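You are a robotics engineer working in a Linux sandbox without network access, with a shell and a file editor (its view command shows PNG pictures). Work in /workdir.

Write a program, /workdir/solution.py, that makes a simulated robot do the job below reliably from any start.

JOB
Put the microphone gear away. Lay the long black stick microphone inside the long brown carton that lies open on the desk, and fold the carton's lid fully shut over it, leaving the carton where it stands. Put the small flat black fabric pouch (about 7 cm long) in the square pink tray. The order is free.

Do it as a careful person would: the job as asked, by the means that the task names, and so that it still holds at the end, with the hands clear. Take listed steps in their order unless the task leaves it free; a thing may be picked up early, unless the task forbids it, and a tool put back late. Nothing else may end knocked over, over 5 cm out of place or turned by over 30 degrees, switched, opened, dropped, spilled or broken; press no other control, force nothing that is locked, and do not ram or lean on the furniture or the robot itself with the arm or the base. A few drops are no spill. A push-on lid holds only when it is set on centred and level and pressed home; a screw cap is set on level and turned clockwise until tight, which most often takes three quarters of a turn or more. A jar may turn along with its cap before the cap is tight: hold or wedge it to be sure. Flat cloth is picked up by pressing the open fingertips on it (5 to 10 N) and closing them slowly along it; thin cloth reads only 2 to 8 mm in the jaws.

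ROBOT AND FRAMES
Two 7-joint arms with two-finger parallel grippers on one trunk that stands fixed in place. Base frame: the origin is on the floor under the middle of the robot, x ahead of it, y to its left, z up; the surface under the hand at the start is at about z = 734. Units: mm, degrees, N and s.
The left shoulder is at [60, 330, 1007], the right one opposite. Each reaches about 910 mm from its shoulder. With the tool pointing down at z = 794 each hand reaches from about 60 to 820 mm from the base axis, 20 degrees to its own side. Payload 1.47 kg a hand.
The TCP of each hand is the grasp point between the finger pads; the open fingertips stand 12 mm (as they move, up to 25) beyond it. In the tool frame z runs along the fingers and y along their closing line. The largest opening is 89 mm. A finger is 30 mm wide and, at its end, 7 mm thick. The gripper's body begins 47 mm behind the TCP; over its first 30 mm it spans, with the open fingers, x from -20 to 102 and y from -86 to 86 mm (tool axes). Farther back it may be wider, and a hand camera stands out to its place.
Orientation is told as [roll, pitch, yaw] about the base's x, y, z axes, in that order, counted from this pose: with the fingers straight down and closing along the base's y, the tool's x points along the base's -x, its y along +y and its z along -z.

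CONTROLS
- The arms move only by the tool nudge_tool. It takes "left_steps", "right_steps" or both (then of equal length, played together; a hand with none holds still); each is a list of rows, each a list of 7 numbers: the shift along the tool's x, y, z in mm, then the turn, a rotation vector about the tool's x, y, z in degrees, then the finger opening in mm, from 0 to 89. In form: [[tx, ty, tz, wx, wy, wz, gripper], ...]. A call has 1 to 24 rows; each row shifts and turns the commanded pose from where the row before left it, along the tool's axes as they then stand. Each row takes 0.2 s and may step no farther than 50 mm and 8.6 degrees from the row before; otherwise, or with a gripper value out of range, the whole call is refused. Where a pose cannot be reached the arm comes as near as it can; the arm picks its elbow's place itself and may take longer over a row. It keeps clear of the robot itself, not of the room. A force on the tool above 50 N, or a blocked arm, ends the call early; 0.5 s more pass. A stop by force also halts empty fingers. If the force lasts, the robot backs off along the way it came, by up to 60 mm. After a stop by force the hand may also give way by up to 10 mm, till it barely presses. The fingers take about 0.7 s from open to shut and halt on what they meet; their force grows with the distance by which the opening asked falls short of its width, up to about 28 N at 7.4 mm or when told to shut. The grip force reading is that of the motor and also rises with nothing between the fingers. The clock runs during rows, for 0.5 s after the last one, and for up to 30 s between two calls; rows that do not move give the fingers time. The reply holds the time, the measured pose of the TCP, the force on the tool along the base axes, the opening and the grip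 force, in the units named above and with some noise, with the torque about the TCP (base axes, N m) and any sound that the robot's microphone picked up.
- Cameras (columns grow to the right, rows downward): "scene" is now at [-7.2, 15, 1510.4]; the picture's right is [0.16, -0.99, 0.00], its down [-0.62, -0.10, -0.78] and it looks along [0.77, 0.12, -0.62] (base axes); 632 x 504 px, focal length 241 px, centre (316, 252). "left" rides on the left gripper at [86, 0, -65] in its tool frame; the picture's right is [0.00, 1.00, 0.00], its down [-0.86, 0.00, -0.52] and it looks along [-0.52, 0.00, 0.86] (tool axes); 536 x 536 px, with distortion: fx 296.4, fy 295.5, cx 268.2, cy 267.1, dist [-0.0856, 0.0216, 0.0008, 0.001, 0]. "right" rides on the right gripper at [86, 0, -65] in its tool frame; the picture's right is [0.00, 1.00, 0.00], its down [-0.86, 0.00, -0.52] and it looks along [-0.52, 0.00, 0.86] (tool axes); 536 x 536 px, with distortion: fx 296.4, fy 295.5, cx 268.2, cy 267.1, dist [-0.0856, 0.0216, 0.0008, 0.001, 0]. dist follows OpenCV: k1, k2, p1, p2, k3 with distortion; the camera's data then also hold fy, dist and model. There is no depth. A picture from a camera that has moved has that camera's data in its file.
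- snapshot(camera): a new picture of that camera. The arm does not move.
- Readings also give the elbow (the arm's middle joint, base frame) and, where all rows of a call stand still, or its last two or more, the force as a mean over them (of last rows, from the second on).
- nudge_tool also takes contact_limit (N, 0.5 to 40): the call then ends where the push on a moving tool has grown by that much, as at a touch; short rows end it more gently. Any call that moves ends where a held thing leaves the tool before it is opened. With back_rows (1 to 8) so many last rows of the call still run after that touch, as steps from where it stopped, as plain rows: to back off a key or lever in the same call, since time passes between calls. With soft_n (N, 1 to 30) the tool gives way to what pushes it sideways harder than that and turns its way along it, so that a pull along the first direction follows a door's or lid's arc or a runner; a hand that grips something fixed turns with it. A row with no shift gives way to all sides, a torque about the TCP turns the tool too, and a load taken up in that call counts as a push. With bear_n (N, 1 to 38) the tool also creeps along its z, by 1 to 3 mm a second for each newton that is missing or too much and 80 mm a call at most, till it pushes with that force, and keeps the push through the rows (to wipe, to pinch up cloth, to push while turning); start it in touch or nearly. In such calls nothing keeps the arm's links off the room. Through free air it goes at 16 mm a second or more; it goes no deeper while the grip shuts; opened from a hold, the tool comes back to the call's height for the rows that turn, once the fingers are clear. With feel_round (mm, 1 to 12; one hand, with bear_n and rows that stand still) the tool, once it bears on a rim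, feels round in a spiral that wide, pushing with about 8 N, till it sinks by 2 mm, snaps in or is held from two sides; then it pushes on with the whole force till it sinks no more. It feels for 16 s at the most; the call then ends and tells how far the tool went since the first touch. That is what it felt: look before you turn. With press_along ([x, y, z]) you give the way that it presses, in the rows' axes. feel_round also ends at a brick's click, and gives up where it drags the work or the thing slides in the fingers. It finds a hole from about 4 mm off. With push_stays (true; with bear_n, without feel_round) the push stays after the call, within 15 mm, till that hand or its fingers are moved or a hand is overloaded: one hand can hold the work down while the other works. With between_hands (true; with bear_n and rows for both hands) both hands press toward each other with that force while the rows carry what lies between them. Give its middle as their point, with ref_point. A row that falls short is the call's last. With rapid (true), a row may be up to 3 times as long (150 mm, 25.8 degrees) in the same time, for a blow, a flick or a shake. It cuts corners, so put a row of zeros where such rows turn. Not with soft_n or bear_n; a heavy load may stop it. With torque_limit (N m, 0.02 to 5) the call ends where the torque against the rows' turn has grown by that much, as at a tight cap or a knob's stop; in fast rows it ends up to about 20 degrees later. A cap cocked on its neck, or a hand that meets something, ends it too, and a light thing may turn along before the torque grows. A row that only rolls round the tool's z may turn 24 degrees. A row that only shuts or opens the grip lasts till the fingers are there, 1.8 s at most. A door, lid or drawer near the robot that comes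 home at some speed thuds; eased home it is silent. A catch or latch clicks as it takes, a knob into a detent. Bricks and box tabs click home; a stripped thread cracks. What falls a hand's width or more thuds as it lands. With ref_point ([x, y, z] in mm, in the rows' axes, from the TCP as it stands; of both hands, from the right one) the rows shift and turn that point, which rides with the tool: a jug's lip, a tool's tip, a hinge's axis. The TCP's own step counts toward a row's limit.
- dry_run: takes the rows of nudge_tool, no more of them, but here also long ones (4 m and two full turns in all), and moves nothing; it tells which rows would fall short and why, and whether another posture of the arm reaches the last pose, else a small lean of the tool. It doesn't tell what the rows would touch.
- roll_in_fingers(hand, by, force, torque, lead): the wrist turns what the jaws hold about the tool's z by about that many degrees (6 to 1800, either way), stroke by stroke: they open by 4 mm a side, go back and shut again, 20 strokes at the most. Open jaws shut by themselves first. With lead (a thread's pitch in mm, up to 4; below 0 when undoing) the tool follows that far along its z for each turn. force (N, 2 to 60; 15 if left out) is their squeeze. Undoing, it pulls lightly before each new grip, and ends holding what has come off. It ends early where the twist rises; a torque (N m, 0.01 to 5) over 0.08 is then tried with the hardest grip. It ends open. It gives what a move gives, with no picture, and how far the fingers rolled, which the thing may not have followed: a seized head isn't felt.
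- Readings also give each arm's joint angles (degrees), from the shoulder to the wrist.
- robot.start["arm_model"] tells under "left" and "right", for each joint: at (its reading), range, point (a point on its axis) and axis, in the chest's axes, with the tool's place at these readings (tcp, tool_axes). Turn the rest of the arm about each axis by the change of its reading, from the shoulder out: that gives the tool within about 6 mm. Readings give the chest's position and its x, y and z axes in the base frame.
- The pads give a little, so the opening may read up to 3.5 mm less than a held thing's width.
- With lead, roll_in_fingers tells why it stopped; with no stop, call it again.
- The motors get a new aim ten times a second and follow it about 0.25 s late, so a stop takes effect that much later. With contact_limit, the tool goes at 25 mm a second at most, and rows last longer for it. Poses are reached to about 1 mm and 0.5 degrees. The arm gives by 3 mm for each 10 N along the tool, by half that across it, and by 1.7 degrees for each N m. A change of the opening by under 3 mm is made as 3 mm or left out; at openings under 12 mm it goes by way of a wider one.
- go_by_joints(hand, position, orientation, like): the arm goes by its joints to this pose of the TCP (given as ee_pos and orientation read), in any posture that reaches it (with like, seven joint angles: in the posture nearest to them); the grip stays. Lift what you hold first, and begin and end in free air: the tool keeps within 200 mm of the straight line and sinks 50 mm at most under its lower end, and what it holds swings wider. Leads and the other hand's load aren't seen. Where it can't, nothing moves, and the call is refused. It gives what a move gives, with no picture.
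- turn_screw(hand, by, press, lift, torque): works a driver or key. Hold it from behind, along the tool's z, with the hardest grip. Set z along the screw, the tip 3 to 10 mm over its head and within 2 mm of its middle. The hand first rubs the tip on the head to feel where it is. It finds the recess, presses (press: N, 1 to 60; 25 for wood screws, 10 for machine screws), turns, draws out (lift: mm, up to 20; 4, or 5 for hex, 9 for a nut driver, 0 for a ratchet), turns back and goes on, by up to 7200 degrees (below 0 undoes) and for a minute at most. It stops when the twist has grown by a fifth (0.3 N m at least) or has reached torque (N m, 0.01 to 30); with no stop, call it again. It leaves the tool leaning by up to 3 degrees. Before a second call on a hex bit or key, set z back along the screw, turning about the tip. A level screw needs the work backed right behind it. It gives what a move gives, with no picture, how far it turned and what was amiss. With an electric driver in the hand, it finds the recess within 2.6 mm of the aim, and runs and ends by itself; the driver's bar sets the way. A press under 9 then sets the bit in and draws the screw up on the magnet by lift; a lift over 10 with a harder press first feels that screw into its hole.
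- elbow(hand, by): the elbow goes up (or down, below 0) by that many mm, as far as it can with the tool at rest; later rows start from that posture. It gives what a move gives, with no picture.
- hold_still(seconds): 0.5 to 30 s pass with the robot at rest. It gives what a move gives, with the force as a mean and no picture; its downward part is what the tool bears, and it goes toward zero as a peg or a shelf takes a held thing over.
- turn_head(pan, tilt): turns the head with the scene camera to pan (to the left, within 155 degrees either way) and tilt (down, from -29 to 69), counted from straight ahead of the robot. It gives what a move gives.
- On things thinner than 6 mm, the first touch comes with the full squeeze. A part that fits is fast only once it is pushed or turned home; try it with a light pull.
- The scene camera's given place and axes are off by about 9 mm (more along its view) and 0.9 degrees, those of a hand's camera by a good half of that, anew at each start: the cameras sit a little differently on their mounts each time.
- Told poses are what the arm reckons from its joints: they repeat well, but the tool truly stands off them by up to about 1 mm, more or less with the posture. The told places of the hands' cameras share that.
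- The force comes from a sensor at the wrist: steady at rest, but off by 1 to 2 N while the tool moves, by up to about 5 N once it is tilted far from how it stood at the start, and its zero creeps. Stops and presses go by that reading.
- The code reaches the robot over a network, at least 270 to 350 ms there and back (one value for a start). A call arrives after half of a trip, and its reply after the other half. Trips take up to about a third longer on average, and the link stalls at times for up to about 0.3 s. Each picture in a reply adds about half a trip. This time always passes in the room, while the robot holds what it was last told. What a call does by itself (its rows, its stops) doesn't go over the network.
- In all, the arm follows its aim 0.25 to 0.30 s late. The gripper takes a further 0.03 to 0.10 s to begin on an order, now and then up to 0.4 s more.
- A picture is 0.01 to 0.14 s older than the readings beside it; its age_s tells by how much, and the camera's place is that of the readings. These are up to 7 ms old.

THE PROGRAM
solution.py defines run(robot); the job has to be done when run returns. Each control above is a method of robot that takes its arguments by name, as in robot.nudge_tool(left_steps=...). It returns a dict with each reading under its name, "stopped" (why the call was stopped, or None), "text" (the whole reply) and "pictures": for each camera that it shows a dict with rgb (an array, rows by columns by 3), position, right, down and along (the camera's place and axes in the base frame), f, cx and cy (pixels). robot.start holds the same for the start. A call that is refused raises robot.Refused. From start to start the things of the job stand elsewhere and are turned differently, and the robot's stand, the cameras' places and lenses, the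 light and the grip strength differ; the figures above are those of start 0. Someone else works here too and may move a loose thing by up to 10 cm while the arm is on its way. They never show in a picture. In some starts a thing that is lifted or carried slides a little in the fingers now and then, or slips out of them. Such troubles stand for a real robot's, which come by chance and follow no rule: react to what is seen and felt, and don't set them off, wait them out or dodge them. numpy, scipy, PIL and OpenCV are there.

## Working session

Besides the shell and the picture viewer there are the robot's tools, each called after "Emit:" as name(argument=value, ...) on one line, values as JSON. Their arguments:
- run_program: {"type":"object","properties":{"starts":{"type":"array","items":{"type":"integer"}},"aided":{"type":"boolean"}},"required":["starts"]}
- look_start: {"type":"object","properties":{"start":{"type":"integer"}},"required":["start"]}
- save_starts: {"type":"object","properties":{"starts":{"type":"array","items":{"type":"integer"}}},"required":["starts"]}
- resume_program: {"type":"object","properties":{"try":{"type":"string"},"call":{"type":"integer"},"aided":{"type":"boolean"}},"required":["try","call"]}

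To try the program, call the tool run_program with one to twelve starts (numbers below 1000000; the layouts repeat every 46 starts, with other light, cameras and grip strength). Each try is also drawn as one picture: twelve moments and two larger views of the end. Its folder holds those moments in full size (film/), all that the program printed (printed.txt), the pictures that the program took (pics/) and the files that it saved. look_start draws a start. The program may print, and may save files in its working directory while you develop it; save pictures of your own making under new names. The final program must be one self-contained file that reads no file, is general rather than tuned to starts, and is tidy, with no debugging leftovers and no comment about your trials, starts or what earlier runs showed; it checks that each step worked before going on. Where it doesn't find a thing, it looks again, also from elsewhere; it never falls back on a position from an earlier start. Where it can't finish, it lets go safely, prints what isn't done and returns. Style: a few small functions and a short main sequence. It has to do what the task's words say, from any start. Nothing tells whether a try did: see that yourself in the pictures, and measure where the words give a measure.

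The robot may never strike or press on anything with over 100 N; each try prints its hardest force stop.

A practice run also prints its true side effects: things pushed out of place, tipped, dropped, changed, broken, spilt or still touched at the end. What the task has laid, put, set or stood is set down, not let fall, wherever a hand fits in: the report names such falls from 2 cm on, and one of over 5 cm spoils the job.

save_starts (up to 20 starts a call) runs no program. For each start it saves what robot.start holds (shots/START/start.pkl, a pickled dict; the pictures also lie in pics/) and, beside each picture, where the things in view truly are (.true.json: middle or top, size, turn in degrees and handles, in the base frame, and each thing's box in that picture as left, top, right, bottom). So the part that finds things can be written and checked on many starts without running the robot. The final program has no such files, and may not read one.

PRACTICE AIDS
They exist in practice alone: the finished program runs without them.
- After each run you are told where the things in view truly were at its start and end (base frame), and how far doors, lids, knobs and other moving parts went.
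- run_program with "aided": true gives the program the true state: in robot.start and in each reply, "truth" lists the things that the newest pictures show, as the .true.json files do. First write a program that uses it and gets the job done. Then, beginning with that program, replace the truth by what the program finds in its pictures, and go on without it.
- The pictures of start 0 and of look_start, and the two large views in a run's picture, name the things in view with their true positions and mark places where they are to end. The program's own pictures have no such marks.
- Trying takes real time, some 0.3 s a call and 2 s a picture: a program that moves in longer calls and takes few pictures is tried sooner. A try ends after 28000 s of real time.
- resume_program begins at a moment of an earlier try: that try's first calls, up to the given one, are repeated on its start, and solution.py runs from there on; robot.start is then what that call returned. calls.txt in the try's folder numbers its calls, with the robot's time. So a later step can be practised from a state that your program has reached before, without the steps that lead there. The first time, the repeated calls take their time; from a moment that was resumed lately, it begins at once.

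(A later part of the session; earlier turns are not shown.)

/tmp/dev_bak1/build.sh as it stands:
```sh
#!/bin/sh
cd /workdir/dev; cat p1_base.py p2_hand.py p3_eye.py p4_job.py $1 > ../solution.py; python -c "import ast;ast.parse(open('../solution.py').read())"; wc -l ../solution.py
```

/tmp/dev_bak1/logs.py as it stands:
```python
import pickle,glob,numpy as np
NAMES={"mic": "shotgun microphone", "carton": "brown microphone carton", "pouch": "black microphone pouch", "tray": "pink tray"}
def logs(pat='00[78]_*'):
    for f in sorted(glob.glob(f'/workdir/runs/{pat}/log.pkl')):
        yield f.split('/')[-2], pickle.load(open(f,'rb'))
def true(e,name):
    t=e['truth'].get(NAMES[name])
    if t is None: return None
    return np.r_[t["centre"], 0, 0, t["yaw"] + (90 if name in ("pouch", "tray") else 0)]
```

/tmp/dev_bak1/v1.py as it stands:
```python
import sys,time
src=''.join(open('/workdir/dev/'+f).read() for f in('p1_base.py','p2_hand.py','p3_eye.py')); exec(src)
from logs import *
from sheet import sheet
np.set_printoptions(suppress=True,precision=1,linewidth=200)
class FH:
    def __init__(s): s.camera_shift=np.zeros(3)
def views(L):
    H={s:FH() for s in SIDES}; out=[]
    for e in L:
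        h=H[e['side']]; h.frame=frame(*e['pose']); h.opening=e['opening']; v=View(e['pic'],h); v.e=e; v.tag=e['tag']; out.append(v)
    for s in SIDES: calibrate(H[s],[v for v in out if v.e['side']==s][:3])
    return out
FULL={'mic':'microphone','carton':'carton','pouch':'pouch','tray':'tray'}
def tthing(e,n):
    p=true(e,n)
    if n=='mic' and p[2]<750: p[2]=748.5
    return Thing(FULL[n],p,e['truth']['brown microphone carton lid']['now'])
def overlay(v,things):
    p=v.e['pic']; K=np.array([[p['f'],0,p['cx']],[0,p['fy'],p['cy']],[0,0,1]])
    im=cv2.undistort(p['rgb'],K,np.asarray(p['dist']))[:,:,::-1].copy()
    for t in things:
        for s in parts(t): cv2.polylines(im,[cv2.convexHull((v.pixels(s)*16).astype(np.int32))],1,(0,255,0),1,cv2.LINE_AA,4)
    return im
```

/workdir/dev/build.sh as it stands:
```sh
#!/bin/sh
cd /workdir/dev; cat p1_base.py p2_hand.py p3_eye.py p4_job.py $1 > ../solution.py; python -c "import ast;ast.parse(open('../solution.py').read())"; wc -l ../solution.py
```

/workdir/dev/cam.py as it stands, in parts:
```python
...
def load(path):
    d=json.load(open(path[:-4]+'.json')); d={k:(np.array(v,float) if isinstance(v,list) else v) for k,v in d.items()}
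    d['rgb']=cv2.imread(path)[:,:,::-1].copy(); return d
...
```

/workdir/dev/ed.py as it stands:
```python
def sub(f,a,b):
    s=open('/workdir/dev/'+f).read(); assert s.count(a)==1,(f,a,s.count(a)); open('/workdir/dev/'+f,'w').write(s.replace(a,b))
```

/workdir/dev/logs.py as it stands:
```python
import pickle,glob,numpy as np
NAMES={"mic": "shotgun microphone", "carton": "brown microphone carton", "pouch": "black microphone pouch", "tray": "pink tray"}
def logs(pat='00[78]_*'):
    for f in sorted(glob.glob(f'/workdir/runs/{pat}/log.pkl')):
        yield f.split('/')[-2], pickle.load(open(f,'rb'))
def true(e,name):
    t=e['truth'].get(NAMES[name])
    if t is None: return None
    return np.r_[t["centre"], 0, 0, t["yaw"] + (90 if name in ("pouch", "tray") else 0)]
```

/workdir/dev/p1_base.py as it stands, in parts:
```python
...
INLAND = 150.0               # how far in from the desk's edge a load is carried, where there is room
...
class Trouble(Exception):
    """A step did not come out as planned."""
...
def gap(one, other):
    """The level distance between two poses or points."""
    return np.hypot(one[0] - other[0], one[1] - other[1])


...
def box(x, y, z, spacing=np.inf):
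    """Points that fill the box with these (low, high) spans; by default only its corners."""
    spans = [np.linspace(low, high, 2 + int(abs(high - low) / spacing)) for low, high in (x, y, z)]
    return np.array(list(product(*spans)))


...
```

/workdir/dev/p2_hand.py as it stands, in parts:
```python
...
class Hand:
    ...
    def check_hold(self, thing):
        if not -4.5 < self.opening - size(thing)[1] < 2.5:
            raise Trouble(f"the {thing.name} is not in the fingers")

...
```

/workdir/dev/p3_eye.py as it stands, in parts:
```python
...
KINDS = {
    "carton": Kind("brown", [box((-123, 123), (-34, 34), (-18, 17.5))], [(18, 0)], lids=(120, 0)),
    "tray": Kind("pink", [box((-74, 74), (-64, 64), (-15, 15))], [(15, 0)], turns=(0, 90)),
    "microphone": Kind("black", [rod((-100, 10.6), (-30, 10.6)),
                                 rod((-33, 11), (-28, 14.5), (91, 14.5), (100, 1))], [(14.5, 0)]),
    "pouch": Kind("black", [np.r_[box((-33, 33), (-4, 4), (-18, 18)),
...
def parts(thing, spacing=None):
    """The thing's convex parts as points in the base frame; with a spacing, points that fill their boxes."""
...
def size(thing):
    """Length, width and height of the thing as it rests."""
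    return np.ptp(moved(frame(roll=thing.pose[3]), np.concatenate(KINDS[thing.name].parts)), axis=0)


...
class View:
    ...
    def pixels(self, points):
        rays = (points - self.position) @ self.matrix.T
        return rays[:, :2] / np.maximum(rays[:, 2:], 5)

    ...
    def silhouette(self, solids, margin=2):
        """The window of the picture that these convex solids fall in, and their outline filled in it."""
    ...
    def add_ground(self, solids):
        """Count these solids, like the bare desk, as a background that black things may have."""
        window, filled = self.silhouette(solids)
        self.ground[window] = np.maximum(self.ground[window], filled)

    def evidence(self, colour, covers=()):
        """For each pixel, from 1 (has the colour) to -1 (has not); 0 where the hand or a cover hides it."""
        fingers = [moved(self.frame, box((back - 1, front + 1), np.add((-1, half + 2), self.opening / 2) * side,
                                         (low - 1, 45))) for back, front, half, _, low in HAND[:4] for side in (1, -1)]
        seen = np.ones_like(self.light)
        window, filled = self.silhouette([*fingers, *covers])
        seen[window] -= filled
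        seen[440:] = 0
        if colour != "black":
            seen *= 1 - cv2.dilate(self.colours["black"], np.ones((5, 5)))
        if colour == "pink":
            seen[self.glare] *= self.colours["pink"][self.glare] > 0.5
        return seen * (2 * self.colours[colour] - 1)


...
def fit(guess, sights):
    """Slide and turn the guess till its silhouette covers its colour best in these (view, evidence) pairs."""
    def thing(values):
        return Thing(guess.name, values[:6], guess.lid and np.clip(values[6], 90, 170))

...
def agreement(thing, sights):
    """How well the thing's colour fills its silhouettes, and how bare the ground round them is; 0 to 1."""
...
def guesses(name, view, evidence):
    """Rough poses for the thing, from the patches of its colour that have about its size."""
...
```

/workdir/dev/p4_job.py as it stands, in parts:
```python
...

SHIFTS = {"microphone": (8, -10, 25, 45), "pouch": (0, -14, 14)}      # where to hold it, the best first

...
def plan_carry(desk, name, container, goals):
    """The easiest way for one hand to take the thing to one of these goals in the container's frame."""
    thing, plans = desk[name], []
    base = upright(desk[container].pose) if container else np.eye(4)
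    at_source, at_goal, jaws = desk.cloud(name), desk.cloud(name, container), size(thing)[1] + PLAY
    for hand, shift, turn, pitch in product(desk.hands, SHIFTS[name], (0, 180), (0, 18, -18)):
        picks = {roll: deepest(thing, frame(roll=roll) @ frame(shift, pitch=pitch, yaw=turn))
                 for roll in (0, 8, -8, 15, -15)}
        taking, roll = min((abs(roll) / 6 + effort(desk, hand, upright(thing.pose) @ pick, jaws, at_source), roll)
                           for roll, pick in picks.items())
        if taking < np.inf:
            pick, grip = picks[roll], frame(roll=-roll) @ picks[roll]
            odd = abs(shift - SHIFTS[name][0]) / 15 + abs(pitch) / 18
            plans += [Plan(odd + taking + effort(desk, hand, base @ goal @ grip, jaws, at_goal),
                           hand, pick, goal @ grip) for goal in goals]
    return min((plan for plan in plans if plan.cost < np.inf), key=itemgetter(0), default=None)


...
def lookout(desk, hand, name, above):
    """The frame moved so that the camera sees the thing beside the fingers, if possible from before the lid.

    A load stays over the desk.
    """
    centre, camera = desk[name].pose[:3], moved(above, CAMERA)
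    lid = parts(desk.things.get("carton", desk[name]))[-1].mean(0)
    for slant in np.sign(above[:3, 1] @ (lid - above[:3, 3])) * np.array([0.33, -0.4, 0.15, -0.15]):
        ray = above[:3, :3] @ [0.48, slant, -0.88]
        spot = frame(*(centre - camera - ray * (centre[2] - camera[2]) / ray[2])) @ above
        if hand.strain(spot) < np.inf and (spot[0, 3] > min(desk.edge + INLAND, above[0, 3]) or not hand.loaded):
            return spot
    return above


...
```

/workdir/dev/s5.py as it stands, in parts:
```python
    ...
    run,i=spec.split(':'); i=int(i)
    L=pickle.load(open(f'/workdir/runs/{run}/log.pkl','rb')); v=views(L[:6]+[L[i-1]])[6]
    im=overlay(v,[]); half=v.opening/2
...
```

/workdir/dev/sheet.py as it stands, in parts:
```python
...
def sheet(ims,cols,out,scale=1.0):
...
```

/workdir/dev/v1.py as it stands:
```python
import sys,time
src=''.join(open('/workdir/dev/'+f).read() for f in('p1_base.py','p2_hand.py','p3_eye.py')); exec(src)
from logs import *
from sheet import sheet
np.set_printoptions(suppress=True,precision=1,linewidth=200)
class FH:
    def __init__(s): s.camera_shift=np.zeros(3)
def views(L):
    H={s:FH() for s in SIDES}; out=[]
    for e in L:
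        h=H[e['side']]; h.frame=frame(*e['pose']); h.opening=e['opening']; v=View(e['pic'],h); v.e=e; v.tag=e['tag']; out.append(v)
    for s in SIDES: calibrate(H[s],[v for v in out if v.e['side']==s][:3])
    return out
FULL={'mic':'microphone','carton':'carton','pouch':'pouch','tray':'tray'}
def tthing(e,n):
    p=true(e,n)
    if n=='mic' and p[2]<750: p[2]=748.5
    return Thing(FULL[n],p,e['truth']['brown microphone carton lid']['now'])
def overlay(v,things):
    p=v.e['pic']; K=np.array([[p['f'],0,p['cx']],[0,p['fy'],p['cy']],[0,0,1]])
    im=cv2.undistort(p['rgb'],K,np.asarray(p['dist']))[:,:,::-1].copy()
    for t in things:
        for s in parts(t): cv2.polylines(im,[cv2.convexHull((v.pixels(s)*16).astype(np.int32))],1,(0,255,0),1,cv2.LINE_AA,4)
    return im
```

```bash
cd /workdir/dev
grep -A7 "^SURVEY" ../runs/013_start12/out.txt | tail -22 | sed -e 's/; tra[^;]*//' -e 's/stopped: stopped in/STOP/' -e 's/the force on the tool changed.*got/contact/' | cut -c1-200; grep "^SURVEY" ../runs/013_start4/out.txt | grep -o "mic [^;]*" ; grep "^SURVEY" ../runs/013_start2/out.txt | grep -o "mic .*" | cut -c1-170; python - <<'E'
import pickle
L=pickle.load(open('../runs/013_start12/log.pkl','rb')); print(L[-1]['truth']['black microphone pouch'], [(i+1,e['tag']) for i,e in enumerate(L) if e['tag']=='near'])
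E
```

```text
TROUBLE in check_hold the pouch is not in the fingers
SURVEY 30 car [489, 191, 752, 0, 0, 157] lid 0 err [0.9, 2.0, 0.0, -0.1]; pou [405, -43, 740, 90, 0, 189] err [2.2, 2.5, 0.0, -2.4] True True edge 350.0
 plan pouch tray right 0.2 [0.0, 0.0, 19.0, 0.0, 0.0, 0.0] [15.0, 0.0, 13.0, 0.0, 0.0, 0.0]
  again 31 pou [405, -48, 740, 90, 0, 188] err [2.3, -1.5, 0.0, -3.2] 0.90
  again 32 pou [406, -46, 740, 90, 0, 190] err [2.8, -0.5, 0.0, -1.2] 0.92
  STOP row 20 (right hand): contact [405.3, -46.1, 756.6, 0.0, 0.0, -170.1] 52.8
  feel right 0.9 [405.3, -46.1, 756.6, 0.0, 0.0, -170.1] op 52.8
TROUBLE in check_hold the pouch is not in the fingers
SURVEY 36 car [490, 192, 752, 0, 0, 157] lid 0 err [1.6, 2.8, 0.0, 0.2]; pou [407, -42, 740, 90, 0, 190] err [4.1, 3.9, 0.0, -0.5] True True edge 350.0
 plan pouch tray right 0.2 [0.0, 0.0, 19.0, 0.0, 0.0, 0.0] [15.0, -0.0, 13.0, 0.0, 0.0, 0.0]
  again 37 pou [406, -48, 740, 90, 0, 189] err [2.7, -1.9, 0.0, -0.8] 0.91
  again 38 pou [406, -47, 740, 90, 0, 189] err [3.0, -0.5, 0.0, -1.1] 0.92
  feel right 0.7 [406.2, -46.1, 756.5, -0.1, 0.1, -171.2] op 52.8
TROUBLE in check_hold the pouch is not in the fingers
SURVEY 42 car [489, 191, 752, 0, 0, 157] lid 0 err [1.3, 2.3, 0.0, 0.1]; pou [405, -44, 740, 90, 0, 6] err [1.7, 3.2, 0.0, -2.5] True True edge 350.0
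 plan pouch tray right 0.2 [0.0, 0.0, 19.0, 0.0, 0.0, 180.0] [-15.0, -0.0, 13.0, 0.0, 0.0, 180.0]
  again 43 pou [405, -48, 740, 90, 0, 5] err [2.4, -1.4, 0.0, -3.7] 0.91
  again 44 pou [406, -48, 740, 90, 0, 9] err [3.0, -1.0, 0.0, 0.1] 0.92
  STOP row 20 (right hand): contact [406.1, -48.1, 756.6, 0.0, 0.1, -171.1] 52.8
  feel right 0.6 [406.1, -48.1, 756.6, 0.0, 0.1, -171.1] op 52.8
TROUBLE in check_hold the pouch is not in the fingers
SURVEY 48 car [489, 191, 752, 0, 0, 157] lid 0 err [0.9, 2.1, 0.0, -0.3]; pou [406, -46, 740, 90, 0, 187] err [1.7, 3.0, 0.0, -4.4] True True edge 350.0
mic [518, -59, 748, 0, 0, 362] err [0.2, -3.6, 0.5, 2.2]
mic [598, 205, 748, 0, 0, 301] err [4.3, 6.3, -22.5, 0.8]
mic [597, 210, 748, 0, 0, 302] err [3.4, 10.9, -22.5, 2.3]
mic [597, 210, 748, 0, 0, 302] err [3.3, 11.1, -22.5, 2.3]
mic [599, 196, 748, 0, 0, 298] err [5.2, -3.4, -22.5, -1.6]
mic [599, 205, 748, 0, 0, 301] err [5.1, 5.9, -22.5, 1.0]
mic [597, 211, 748, 0, 0, 302] err [2.9, 11.6, -22.5, 2.4]
mic [599, 195, 748, 0, 0, 298] err [5.1, -3.7, -22.5, -1.8]
mic [459, -232, 748, 0, 0, 30] err [1.1, -0.1, 0.5, 0.2]; pou [609, 95, 754, 0, 0, 132] err [-0.2, 1.3, 0.0, -0.0] False False edge 390.0
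mic [594, 87, 748, 0, 0, 312] err [-0.4, 1.3, 0.5, -0.4]; pou [611, 95, 754, 0, 0, 131] err [-0.8, -1.7, 0.0, -0.8] False False edge 390.0
mic [594, 86, 748, 0, 0, 312] err [-0.2, 0.0, 0.5, 0.2]; pou [611, 95, 754, 0, 0, 130] err [-0.8, -1.9, 0.0, -1.7] False False edge 390.0
mic [593, 89, 748, 0, 0, 311] err [-0.8, 2.7, 0.5, -0.8]; pou [610, 98, 754, 0, 0, 133] err [-1.6, 1.1, 0.0, 0.7] False False edge 390.0
mic [594, 88, 748, 0, 0, 312] err [-0.5, 1.5, 0.5, -0.4]; pou [611, 96, 754, 0, 0, 132] err [-1.4, -0.7, 0.0, -0.3] False False edge 390.0
mic [594, 86, 748, 0, 0, 312] err [-0.2, -0.2, 0.5, 0.2]; pou [611, 95, 754, 0, 0, 131] err [-1.0, -1.8, 0.0, -1.0] False False edge 390.0
mic [593, 88, 748, 0, 0, 311] err [-0.6, 2.3, 0.5, -0.6]; pou [610, 98, 754, 0, 0, 132] err [-1.7, 1.0, 0.0, 0.1] False False edge 390.0
mic [593, 88, 748, 0, 0, 312] err [-0.6, 1.6, 0.5, -0.3]; pou [611, 96, 754, 0, 0, 131] err [-1.2, -1.3, 0.0, -0.6] False False edge 390.0
{'name': 'black microphone pouch', 'centre': [404.0, -49.0, 740.0], 'size': [12.0, 66.0, 40.0], 'yaw': 101.0, 'tilt': 90, 'foot_top_z': [734.0, 746.0]} [(11, 'near'), (12, 'near'), (13, 'near'), (14, 'near'), (19, 'near'), (20, 'near'), (25, 'near'), (26, 'near'), (31, 'near'), (32, 'near'), (37, 'near'), (38, 'near'), (43, 'near'), (44, 'near')]
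```

```bash
cd /workdir/dev; python - <<'E'
from ed import sub
sub('p2_hand.py','''        if not -4.5 < self.opening - size(thing)[1] < 2.5:
            raise Trouble(f"the {thing.name} is not in the fingers")''','''        if not 0.6 < self.opening / size(thing)[1] < 1.2:
            raise Trouble(f"the {thing.name} is not in the fingers, which read {self.opening:.0f} mm")''')
sub('p4_job.py','(8, -10, 25, 45)','(8, -10, 25, -26, 45, 65)')
sub('p4_job.py','odd = abs(shift - SHIFTS[name][0]) / 15 + abs(pitch) / 18','odd = ((shift - SHIFTS[name][0]) / 17) ** 2 + abs(pitch) / 18')
sub('p4_job.py','np.array([0.33, -0.4, 0.15, -0.15])','np.array([0.33, -0.2])')
sub('p4_job.py','min(desk.edge + INLAND, above[0, 3])','min(desk.edge + INLAND, above[0, 3] - 25)')
E
cat t10.py; grep -n "" ../runs/013_start12/calls.txt | sed -n 84,92p
```

```text
from v1 import *
from logs import NAMES as N
def sc(f,S):
    a=agreement(f,S); return a[0]*a[1]**2
pat=sys.argv[1]
for n,L in logs(pat):
    V=views(L); idx=[i for i,v in enumerate(V) if v.tag=='survey']
    for k in range(0,min(len(idx),int(sys.argv[2])*4),4):
        W=[V[i] for i in idx[k:k+4]]; e=W[-1].e; line='%s %d'%(n[4:],idx[k+3]+1); cov=[]
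        for name in ('carton','tray','mic','pouch'):
            t=tthing(e,name)
            if name=='mic' and t.lid<45: continue
            S=[(v,v.evidence(KINDS[t.name].colour,cov)) for v in W]
            F=sorted((fit(g,[s]) for s in S for g in guesses(t.name,*s)),key=lambda f:sc(f,S))[-6:]
            F=sorted([fit(f,S) for f in F],key=lambda f:-sc(f,S))
            if not F: line+=' | %s NONE'%name; continue
            f=F[0]; per=360 if name=='carton' and t.lid>45 else 180
            ok=lambda f: gap(f.pose,t.pose)<15 and abs((f.pose[5]-t.pose[5]+per/2)%per-per/2)<15 and (name!='carton' or abs(f.lid-t.lid)<15) and not f.pose[3]
            line+=' | %s %s%.2f (%.2f) e%.0f'%(name[0],'' if ok(f) else 'WRONG ',sc(f,S),max([sc(g,S) for g in F[1:] if ok(g)!=ok(f)]+[0]),gap(f.pose,t.pose))
            if sc(f,S)<0.55: line+=' LOW %s'%(np.array(agreement(f,S))*100).round()
            if name=='carton': cov=parts(f)[1:]
            if name=='mic': cov=cov+parts(f)
        print(line,flush=True)
84:84 187.1 s go_by_joints
85:85 188.2 s nudge_tool
86:86 188.6 s snapshot
87:87 191.6 s nudge_tool
88:88 191.9 s snapshot
89:89 195.2 s go_by_joints
90:90 201.4 s nudge_tool
91:91 201.8 s snapshot
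92:92 205.7 s nudge_tool
```

```bash
cd /workdir/dev; cat > t14.py <<'E'
# true / best false score for each thing in logged surveys
from v1 import *
def sc(f,S):
    a=agreement(f,S); return a[0]*a[1]**2
R=[]
for pat in sys.argv[1].split(','):
  for n,L in logs(pat):
    V=views(L); idx=[i for i,v in enumerate(V) if v.tag=='survey']
    for k in range(0,min(len(idx),int(sys.argv[2])*4),4):
        W=[V[i] for i in idx[k:k+4]]; e=W[-1].e; cov=[]
        for name in ('carton','tray','mic','pouch'):
            t=tthing(e,name); t=t._replace(lid=t.lid if name=='carton' and t.lid>45 else 0)
            if name=='mic' and (tthing(e,'carton').lid<45 or t.pose[2]<700): continue
            if name=='pouch': t.pose[2]=754
            S=[(v,v.evidence(KINDS[t.name].colour,cov)) for v in W]
            T=fit(t,S)
            F=sorted((fit(g,[s]) for s in S for g in guesses(t.name,*s) if gap(g.pose,t.pose)>90),key=lambda f:sc(f,S))[-3:]
            F=[f for f in [fit(f,S) for f in F] if gap(f.pose,t.pose)>90]
            b=max(F,key=lambda f:sc(f,S),default=None)
            inside=name=='mic' and gap(t.pose,tthing(e,'carton').pose)<30 or name=='pouch' and gap(t.pose,tthing(e,'tray').pose)<50
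            R.append((name+'*'*int(inside),n,idx[k+3]+1,sc(T,S),sc(b,S) if b else 0,b.pose[:2].round() if b else None))
            for v in W: v.add_ground(parts(T))
            if name=='carton': cov=parts(T)[1:]
            if name=='mic': cov=cov+parts(T)
for name in sorted({r[0] for r in R}):
    Q=[r for r in R if r[0]==name]
    print(name,len(Q),'low',['%s:%d %.2f'%(r[1],r[2],r[3]) for r in sorted(Q,key=lambda r:r[3])[:3]],'false',['%s:%d %.2f %s'%(r[1],r[2],r[4],r[5]) for r in sorted(Q,key=lambda r:-r[4])[:2]])
E
(OMP_NUM_THREADS=1 timeout 560 python t14.py '010_*' 4 > /tmp/a.txt &  OMP_NUM_THREADS=1 timeout 560 python t14.py '011_*,012_*' 4 > /tmp/b.txt; wait); cat /tmp/a.txt /tmp/b.txt; ./build.sh dbg.py
```

```text
carton 48 low ['010_start29:20 0.78', '010_start20:28 0.78', '010_start20:20 0.81'] false ['010_start21:25 0.21 [431. 132.]', '010_start17:14 0.07 [179. 498.]']
mic 12 low ['010_start21:6 0.53', '010_start10:6 0.60', '010_start11:6 0.67'] false ['010_start20:6 0.36 [ 735. -502.]', '010_start1:6 0.32 [ 831. -395.]']
mic* 18 low ['010_start27:14 0.68', '010_start17:14 0.71', '010_start45:14 0.73'] false ['010_start20:14 0.40 [ 735. -503.]', '010_start5:14 0.30 [ 807. -519.]']
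pouch 41 low ['010_start33:20 0.54', '010_start33:14 0.55', '010_start33:6 0.55'] false ['010_start10:20 0.51 [ 738. -242.]', '010_start33:28 0.49 [891. 602.]']
pouch* 7 low ['010_start27:28 0.79', '010_start20:28 0.81', '010_start13:28 0.83'] false ['010_start27:28 0.28 [811. -45.]', '010_start17:28 0.28 [ 579. -572.]']
tray 48 low ['010_start10:14 0.90', '010_start10:6 0.91', '010_start1:19 0.91'] false ['010_start13:6 0.44 [ 722. -469.]', '010_start13:20 0.43 [ 723. -469.]']
carton 68 low ['012_start28:28 0.86', '011_start30:28 0.90', '011_start18:28 0.90'] false ['011_start1:6 0.00 None', '011_start1:14 0.00 None']
mic 32 low ['011_start19:24 0.00', '011_start19:12 0.05', '011_start19:20 0.06'] false ['011_start18:6 0.60 [489. 129.]', '011_start9:20 0.52 [946. 583.]']
mic* 14 low ['012_start28:28 0.75', '011_start10:14 0.77', '011_start1:14 0.77'] false ['011_start33:14 0.35 [ 792. -509.]', '012_start9:14 0.33 [ 779. -492.]']
pouch 45 low ['011_start33:14 0.55', '011_start33:6 0.55', '011_start33:20 0.56'] false ['011_start10:6 0.46 [630.  27.]', '011_start18:6 0.44 [492. 104.]']
pouch* 23 low ['012_start5:28 0.77', '011_start1:28 0.77', '011_start24:24 0.77'] false ['011_start9:20 0.44 [889. 598.]', '011_start9:26 0.34 [ 753. -488.]']
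tray 68 low ['011_start10:28 0.91', '011_start10:14 0.91', '011_start10:20 0.91'] false ['011_start30:6 0.42 [ 728. -525.]', '011_start30:28 0.40 [ 728. -526.]']
732 ../solution.py
```

Emit:
resume_program(try="013_start12", call=89, aided=true)

```text
start 12: the program crashed; ended at 195 s after 0 calls; force stops 0; side effects: none; picture: runs/014_start12/film.png
truly, at the start (base frame, mm): shotgun microphone middle [413.0, -183.0, 748.0], turned 77.0 degrees; brown microphone carton middle [488.0, 188.0, 752.0], turned -23.0 degrees; black microphone pouch middle [399.0, -19.0, 754.0], turned -79.0 degrees; pink tray top [700.0, -220.0, 737.0], turned -90.0 degrees; brown microphone carton lid middle [508.0, 234.0, 802.0], turned to 120.0 degrees (shut 0.0, open 170.0); tester key middle [658.0, 203.0, 754.0], slid to -0.0 (shut 0.0, open 2.0); gain dial middle [672.0, -94.0, 775.0], turned to 120.0 degrees (shut 0.0, open 240.0); recorder power switch middle [670.0, -28.0, 768.0], slid to 0.0 (shut 0.0, open 12.0); battery tester middle [685.0, 220.0, 748.0], turned -90.0 degrees; record key middle [686.0, -66.0, 766.0], slid to -0.0 (shut 0.0, open 2.0)
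truly, at the end (base frame, mm): shotgun microphone middle [489.0, 192.0, 752.0], turned 157.0 degrees; brown microphone carton middle [488.0, 189.0, 752.0], turned -23.0 degrees; black microphone pouch middle [404.0, -45.0, 740.0], turned 101.0 degrees; pink tray top [700.0, -220.0, 737.0], turned -90.0 degrees; brown microphone carton lid middle [488.0, 189.0, 771.0], turned to -0.0 degrees (shut 0.0, open 170.0); rubber stamp middle [520.0, -470.0, 773.0], turned -80.0 degrees; ink pad middle [490.0, -650.0, 742.0], turned -90.0 degrees; rechargeable battery middle [647.0, 450.0, 745.0], turned -94.0 degrees
truly, parts that move: brown microphone carton lid turns from 0 (shut) to 170 (open) degrees: 120 at the start, -0 to 120.2 on the way, -0 at the end; tester key slides from 0 (shut) to 2 (open) mm: -0 at the start, -0 to -0 on the way, -0 at the end; gain dial turns from 0 (shut) to 240 (open) degrees: 120 at the start, 120 to 120 on the way, 120 at the end; recorder power switch slides from 0 (shut) to 12 (open) mm: 0 at the start, 0 to 0 on the way, 0 at the end; record key slides from 0 (shut) to 2 (open) mm: -0 at the start, -0 to -0 on the way, -0 at the end; battery charger switch slides from 0 (shut) to 12 (open) mm: 0 at the start, 0 to 0 on the way, 0 at the end; spare microphone box lid turns from 0 (shut) to 170 (open) degrees: -0 at the start, -0 to -0 on the way, -0 at the end; microphone head turns from 0 (shut) to 60 (open) degrees: 0 at the start, 0 to 0 on the way, 0 at the end
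Traceback (most recent call last):
  File "solution.py", line 729, in run
    p = robot.start["pictures"][side]; p["rgb"]
        ~~~~~~~~~~~~~~~~~~~~~~~^^^^^^
KeyError: 'left'
```

```bash
cd /workdir/dev
cat > s6.py <<'E'
from v1 import *
rows=[]
for spec in sys.argv[1:]:
    run,end,name,*xy=spec.split(':'); end=int(end)
    L=pickle.load(open(f'/workdir/runs/{run}/log.pkl','rb')); W=views(L[:6]+L[end-4:end])[6:]; e=W[-1].e
    c=tthing(e,'carton'); c=c._replace(lid=c.lid if c.lid>45 else 0); cov=parts(c)[1:]; t=tthing(e,name)
    if name=='pouch' and c.lid: cov+=parts(tthing(e,'mic'))
    for v in W: v.add_ground(parts(c)+parts(tthing(e,'tray')))
    S=[(v,v.evidence('black',cov)) for v in W]
    sc=lambda f:(lambda a:a[0]*a[1]**2)(agreement(f,S))
    if xy:
        p=np.array(xy,float); F=[fit(g,[s]) for s in S for g in guesses(t.name,*s) if gap(g.pose,p)<90]; f=max((fit(g,S) for g in sorted(F,key=sc)[-3:]),key=sc)
    else: f=fit(t,S)
    row=[]
    for v,ev in S:
        u=np.clip(v.pixels(f.pose[None,:3])[0].astype(int),70,466); w=np.s_[u[1]-70:u[1]+70,u[0]-70:u[0]+70]
        row+=[overlay(v,[f])[w],np.dstack([(ev*127+128).astype(np.uint8)]*3)[w]]
    cv2.putText(row[0],'%s %.2f %.2f'%(name[0]+'F'*bool(xy),*agreement(f,S)),(2,14),0,0.5,(0,0,255),1); rows+=row
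sheet(rows,8,'a.png',1.25)
E
python s6.py 010_start33:20:pouch 010_start21:6:mic 011_start18:6:mic:489:129 010_start10:20:pouch:738:-242 010_start33:28:pouch:891:602 011_start9:20:mic:946:583 011_start10:6:pouch:630:27
```

```text
(no output)
```

View /workdir/dev/a.png

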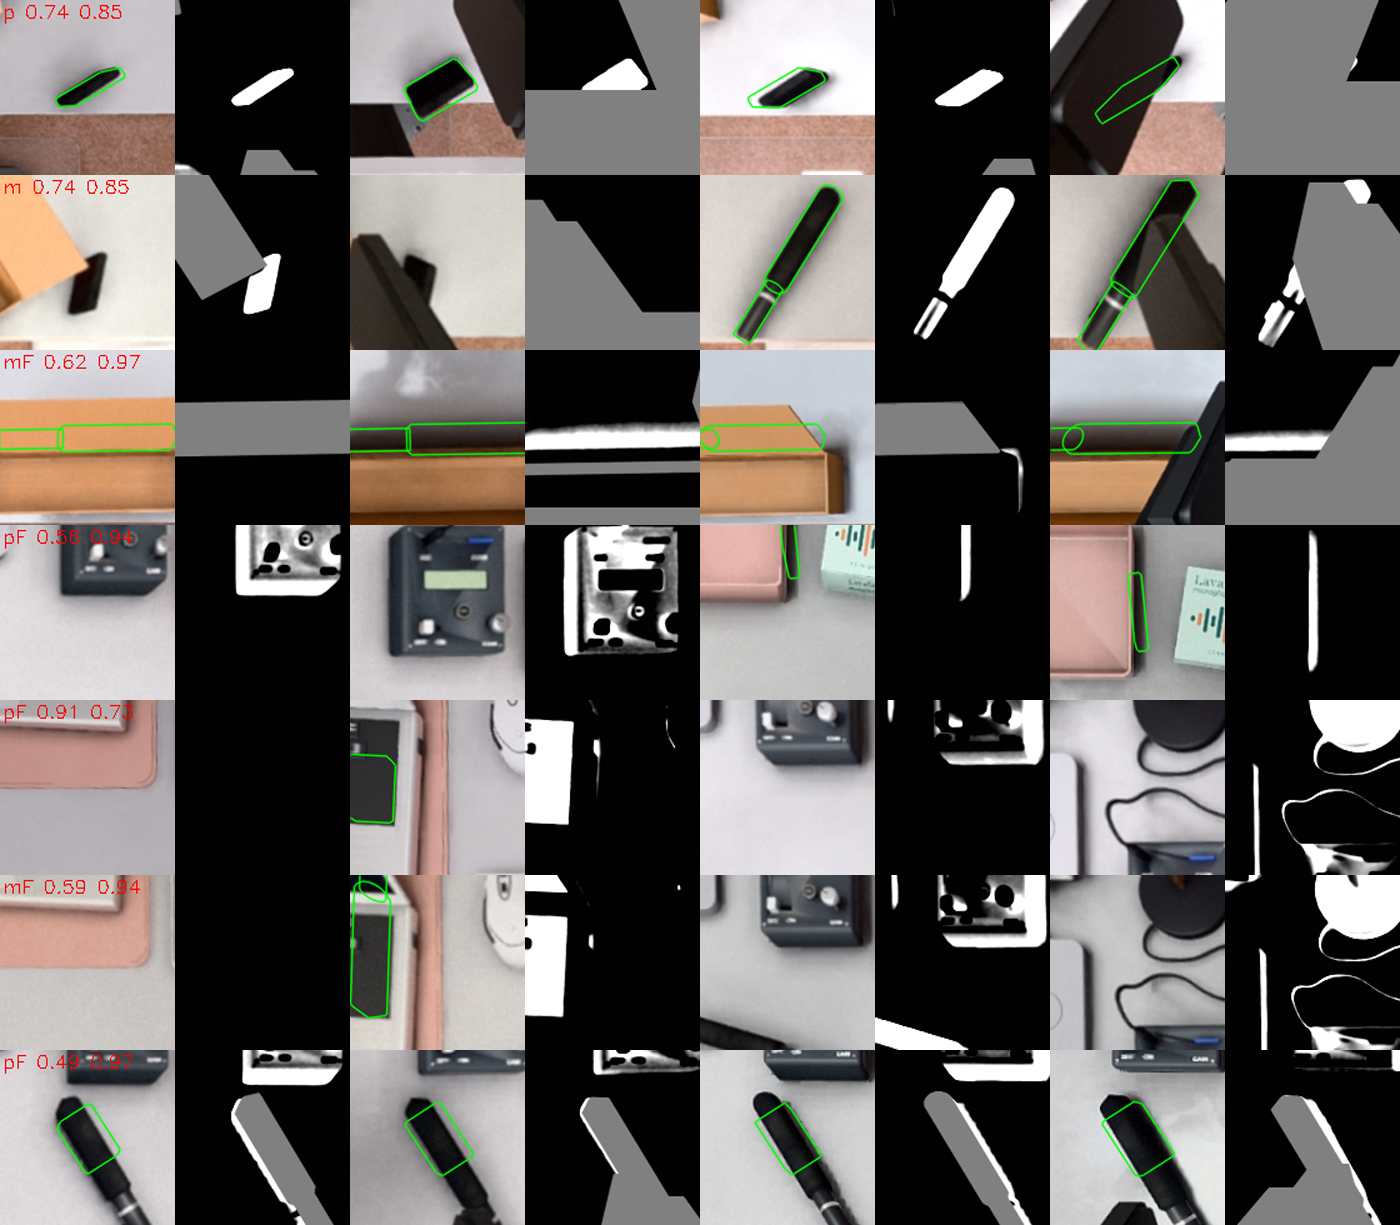

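```bash
cd /workdir/dev; python - <<'E'
from ed import sub
sub('p3_eye.py','''        window, filled = self.silhouette([*fingers, *covers])
        seen[window] -= filled
''','''        window, filled = self.silhouette([*fingers, *covers])
        seen[window] -= cv2.dilate(filled, np.ones((5, 5)))
''')
sub('p3_eye.py','''box((back - 1, front + 1), np.add((-1, half + 2), self.opening / 2) * side,
                                         (low - 1, 45)))''','''box((back, front), np.add((0, half + 1), self.opening / 2) * side, (low, 45)))
                  ''')
E
cat > t15.py <<'E'
from v1 import *
def sc(f,S):
    a=agreement(f,S); return a[0]*a[1]**2
def feat(f,S):
    l=[];w=[]
    for v,ev in S:
        win,fi=v.silhouette(parts(f)); m=(fi>0.9)&(ev[win]!=0); l.append(v.light[win][m])
    l=np.concatenate(l)
    return np.r_[agreement(f,S),np.percentile(l,[25,50]) if len(l) else [1,1]]
R=[]
for pat in sys.argv[1].split(','):
  for n,L in logs(pat):
    V=views(L); idx=[i for i,v in enumerate(V) if v.tag=='survey']
    for k in range(0,min(len(idx),4*4),4):
        W=[V[i] for i in idx[k:k+4]]; e=W[-1].e; c=tthing(e,'carton'); c=c._replace(lid=c.lid if c.lid>45 else 0)
        c=fit(c,[(v,v.evidence('brown')) for v in W]); cov=parts(c)[1:]
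        for v in W: v.add_ground(parts(c)+parts(tthing(e,'tray')))
        for name in ('mic','pouch'):
            t=tthing(e,name)._replace(lid=0)
            if name=='mic' and (not c.lid or t.pose[2]<700 or n=='011_start19' and k): continue
            if name=='pouch': t.pose[2]=754
            S=[(v,v.evidence('black',cov)) for v in W]; T=fit(t,S)
            F=sorted((fit(g,[s]) for s in S for g in guesses(t.name,*s) if gap(g.pose,t.pose)>90),key=lambda f:sc(f,S))[-4:]
            R.append((name,1,n,idx[k+3]+1,T.pose[:2],feat(T,S)))
            R+=[(name,0,n,idx[k+3]+1,f.pose[:2],feat(f,S)) for f in [fit(f,S) for f in F] if gap(f.pose,t.pose)>90]
            if name=='mic': cov=cov+parts(T)
pickle.dump(R,open(sys.argv[2],'wb'))
E
(OMP_NUM_THREADS=1 timeout 570 python t15.py '010_*,009_*' /tmp/fa.pkl &  OMP_NUM_THREADS=1 timeout 570 python t15.py '011_*,012_*' /tmp/fb.pkl; wait); cat > t16.py <<'E'
import pickle,numpy as np
np.set_printoptions(suppress=True,precision=2,linewidth=200)
R=pickle.load(open('/tmp/fa.pkl','rb'))+pickle.load(open('/tmp/fb.pkl','rb'))
for name in('mic','pouch'):
    T=[r for r in R if r[0]==name and r[1]]; F=[r for r in R if r[0]==name and not r[1]]
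    print(name,'true pct25 light',np.percentile([r[5][2] for r in T],[0,50,90,100]),'median',np.percentile([r[5][3] for r in T],[0,50,90,100]))
    for r in sorted(T,key=lambda r:r[5][0]*r[5][1]**2)[:3]: print('  T',r[2],r[3],r[5])
    seen=set()
    for r in sorted(F,key=lambda r:-r[5][0]*r[5][1]**2):
        k=(r[2],tuple((r[4]/60).round()))
        if k in seen: continue
        seen.add(k); print('  F',r[2],r[3],r[4].round(),'%.2f'%(r[5][0]*r[5][1]**2),r[5])
        if len(seen)>8: break
E
python t16.py
```

```text
mic true pct25 light [0.05 0.11 0.14 0.19] median [0.09 0.16 0.2  0.24]
  T 010_start21 6 [0.75 0.85 0.12 0.22]
  T 011_start19 6 [0.72 0.87 0.12 0.2 ]
  T 012_start19 6 [0.73 0.87 0.11 0.2 ]
  F 011_start18 6 [485. 137.] 0.59 [0.64 0.96 0.23 0.31]
  F 011_start9 20 [946. 583.] 0.52 [0.59 0.94 0.25 0.27]
  F 009_start6 24 [549. 104.] 0.40 [0.4  1.   0.1  0.62]
  F 010_start20 14 [ 735. -503.] 0.40 [0.62 0.8  0.23 0.27]
  F 011_start9 26 [555. 227.] 0.39 [0.47 0.91 0.29 0.36]
  F 012_start9 6 [ 780. -492.] 0.36 [0.5  0.85 0.19 0.34]
  F 011_start33 14 [ 792. -509.] 0.35 [0.42 0.91 0.22 0.27]
  F 011_start9 6 [ 779. -491.] 0.34 [0.5  0.83 0.19 0.34]
  F 011_start12 6 [ 774. -511.] 0.33 [0.63 0.73 0.21 0.25]
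pouch true pct25 light [0.02 0.06 0.1  0.15] median [0.04 0.13 0.16 0.2 ]
  T 010_start33 20 [0.74 0.85 0.04 0.12]
  T 011_start33 20 [0.75 0.85 0.04 0.11]
  T 011_start33 14 [0.76 0.85 0.04 0.12]
  F 010_start10 20 [ 738. -242.] 0.50 [0.56 0.94 0.19 0.29]
  F 010_start33 28 [891. 602.] 0.49 [0.91 0.73 0.24 0.25]
  F 011_start9 20 [889. 598.] 0.44 [0.79 0.75 0.26 0.27]
  F 010_start5 28 [927. 599.] 0.44 [0.64 0.83 0.22 0.23]
  F 011_start5 12 [928. 599.] 0.42 [0.64 0.81 0.22 0.23]
  F 011_start30 20 [943. 300.] 0.38 [0.47 0.9  0.24 0.37]
  F 011_start1 20 [ 808. -388.] 0.35 [0.53 0.81 0.24 0.31]
  F 011_start18 6 [484. 121.] 0.34 [0.61 0.75 0.22 0.28]
  F 009_start26 26 [ 766. -489.] 0.34 [0.77 0.67 0.2  0.22]
```

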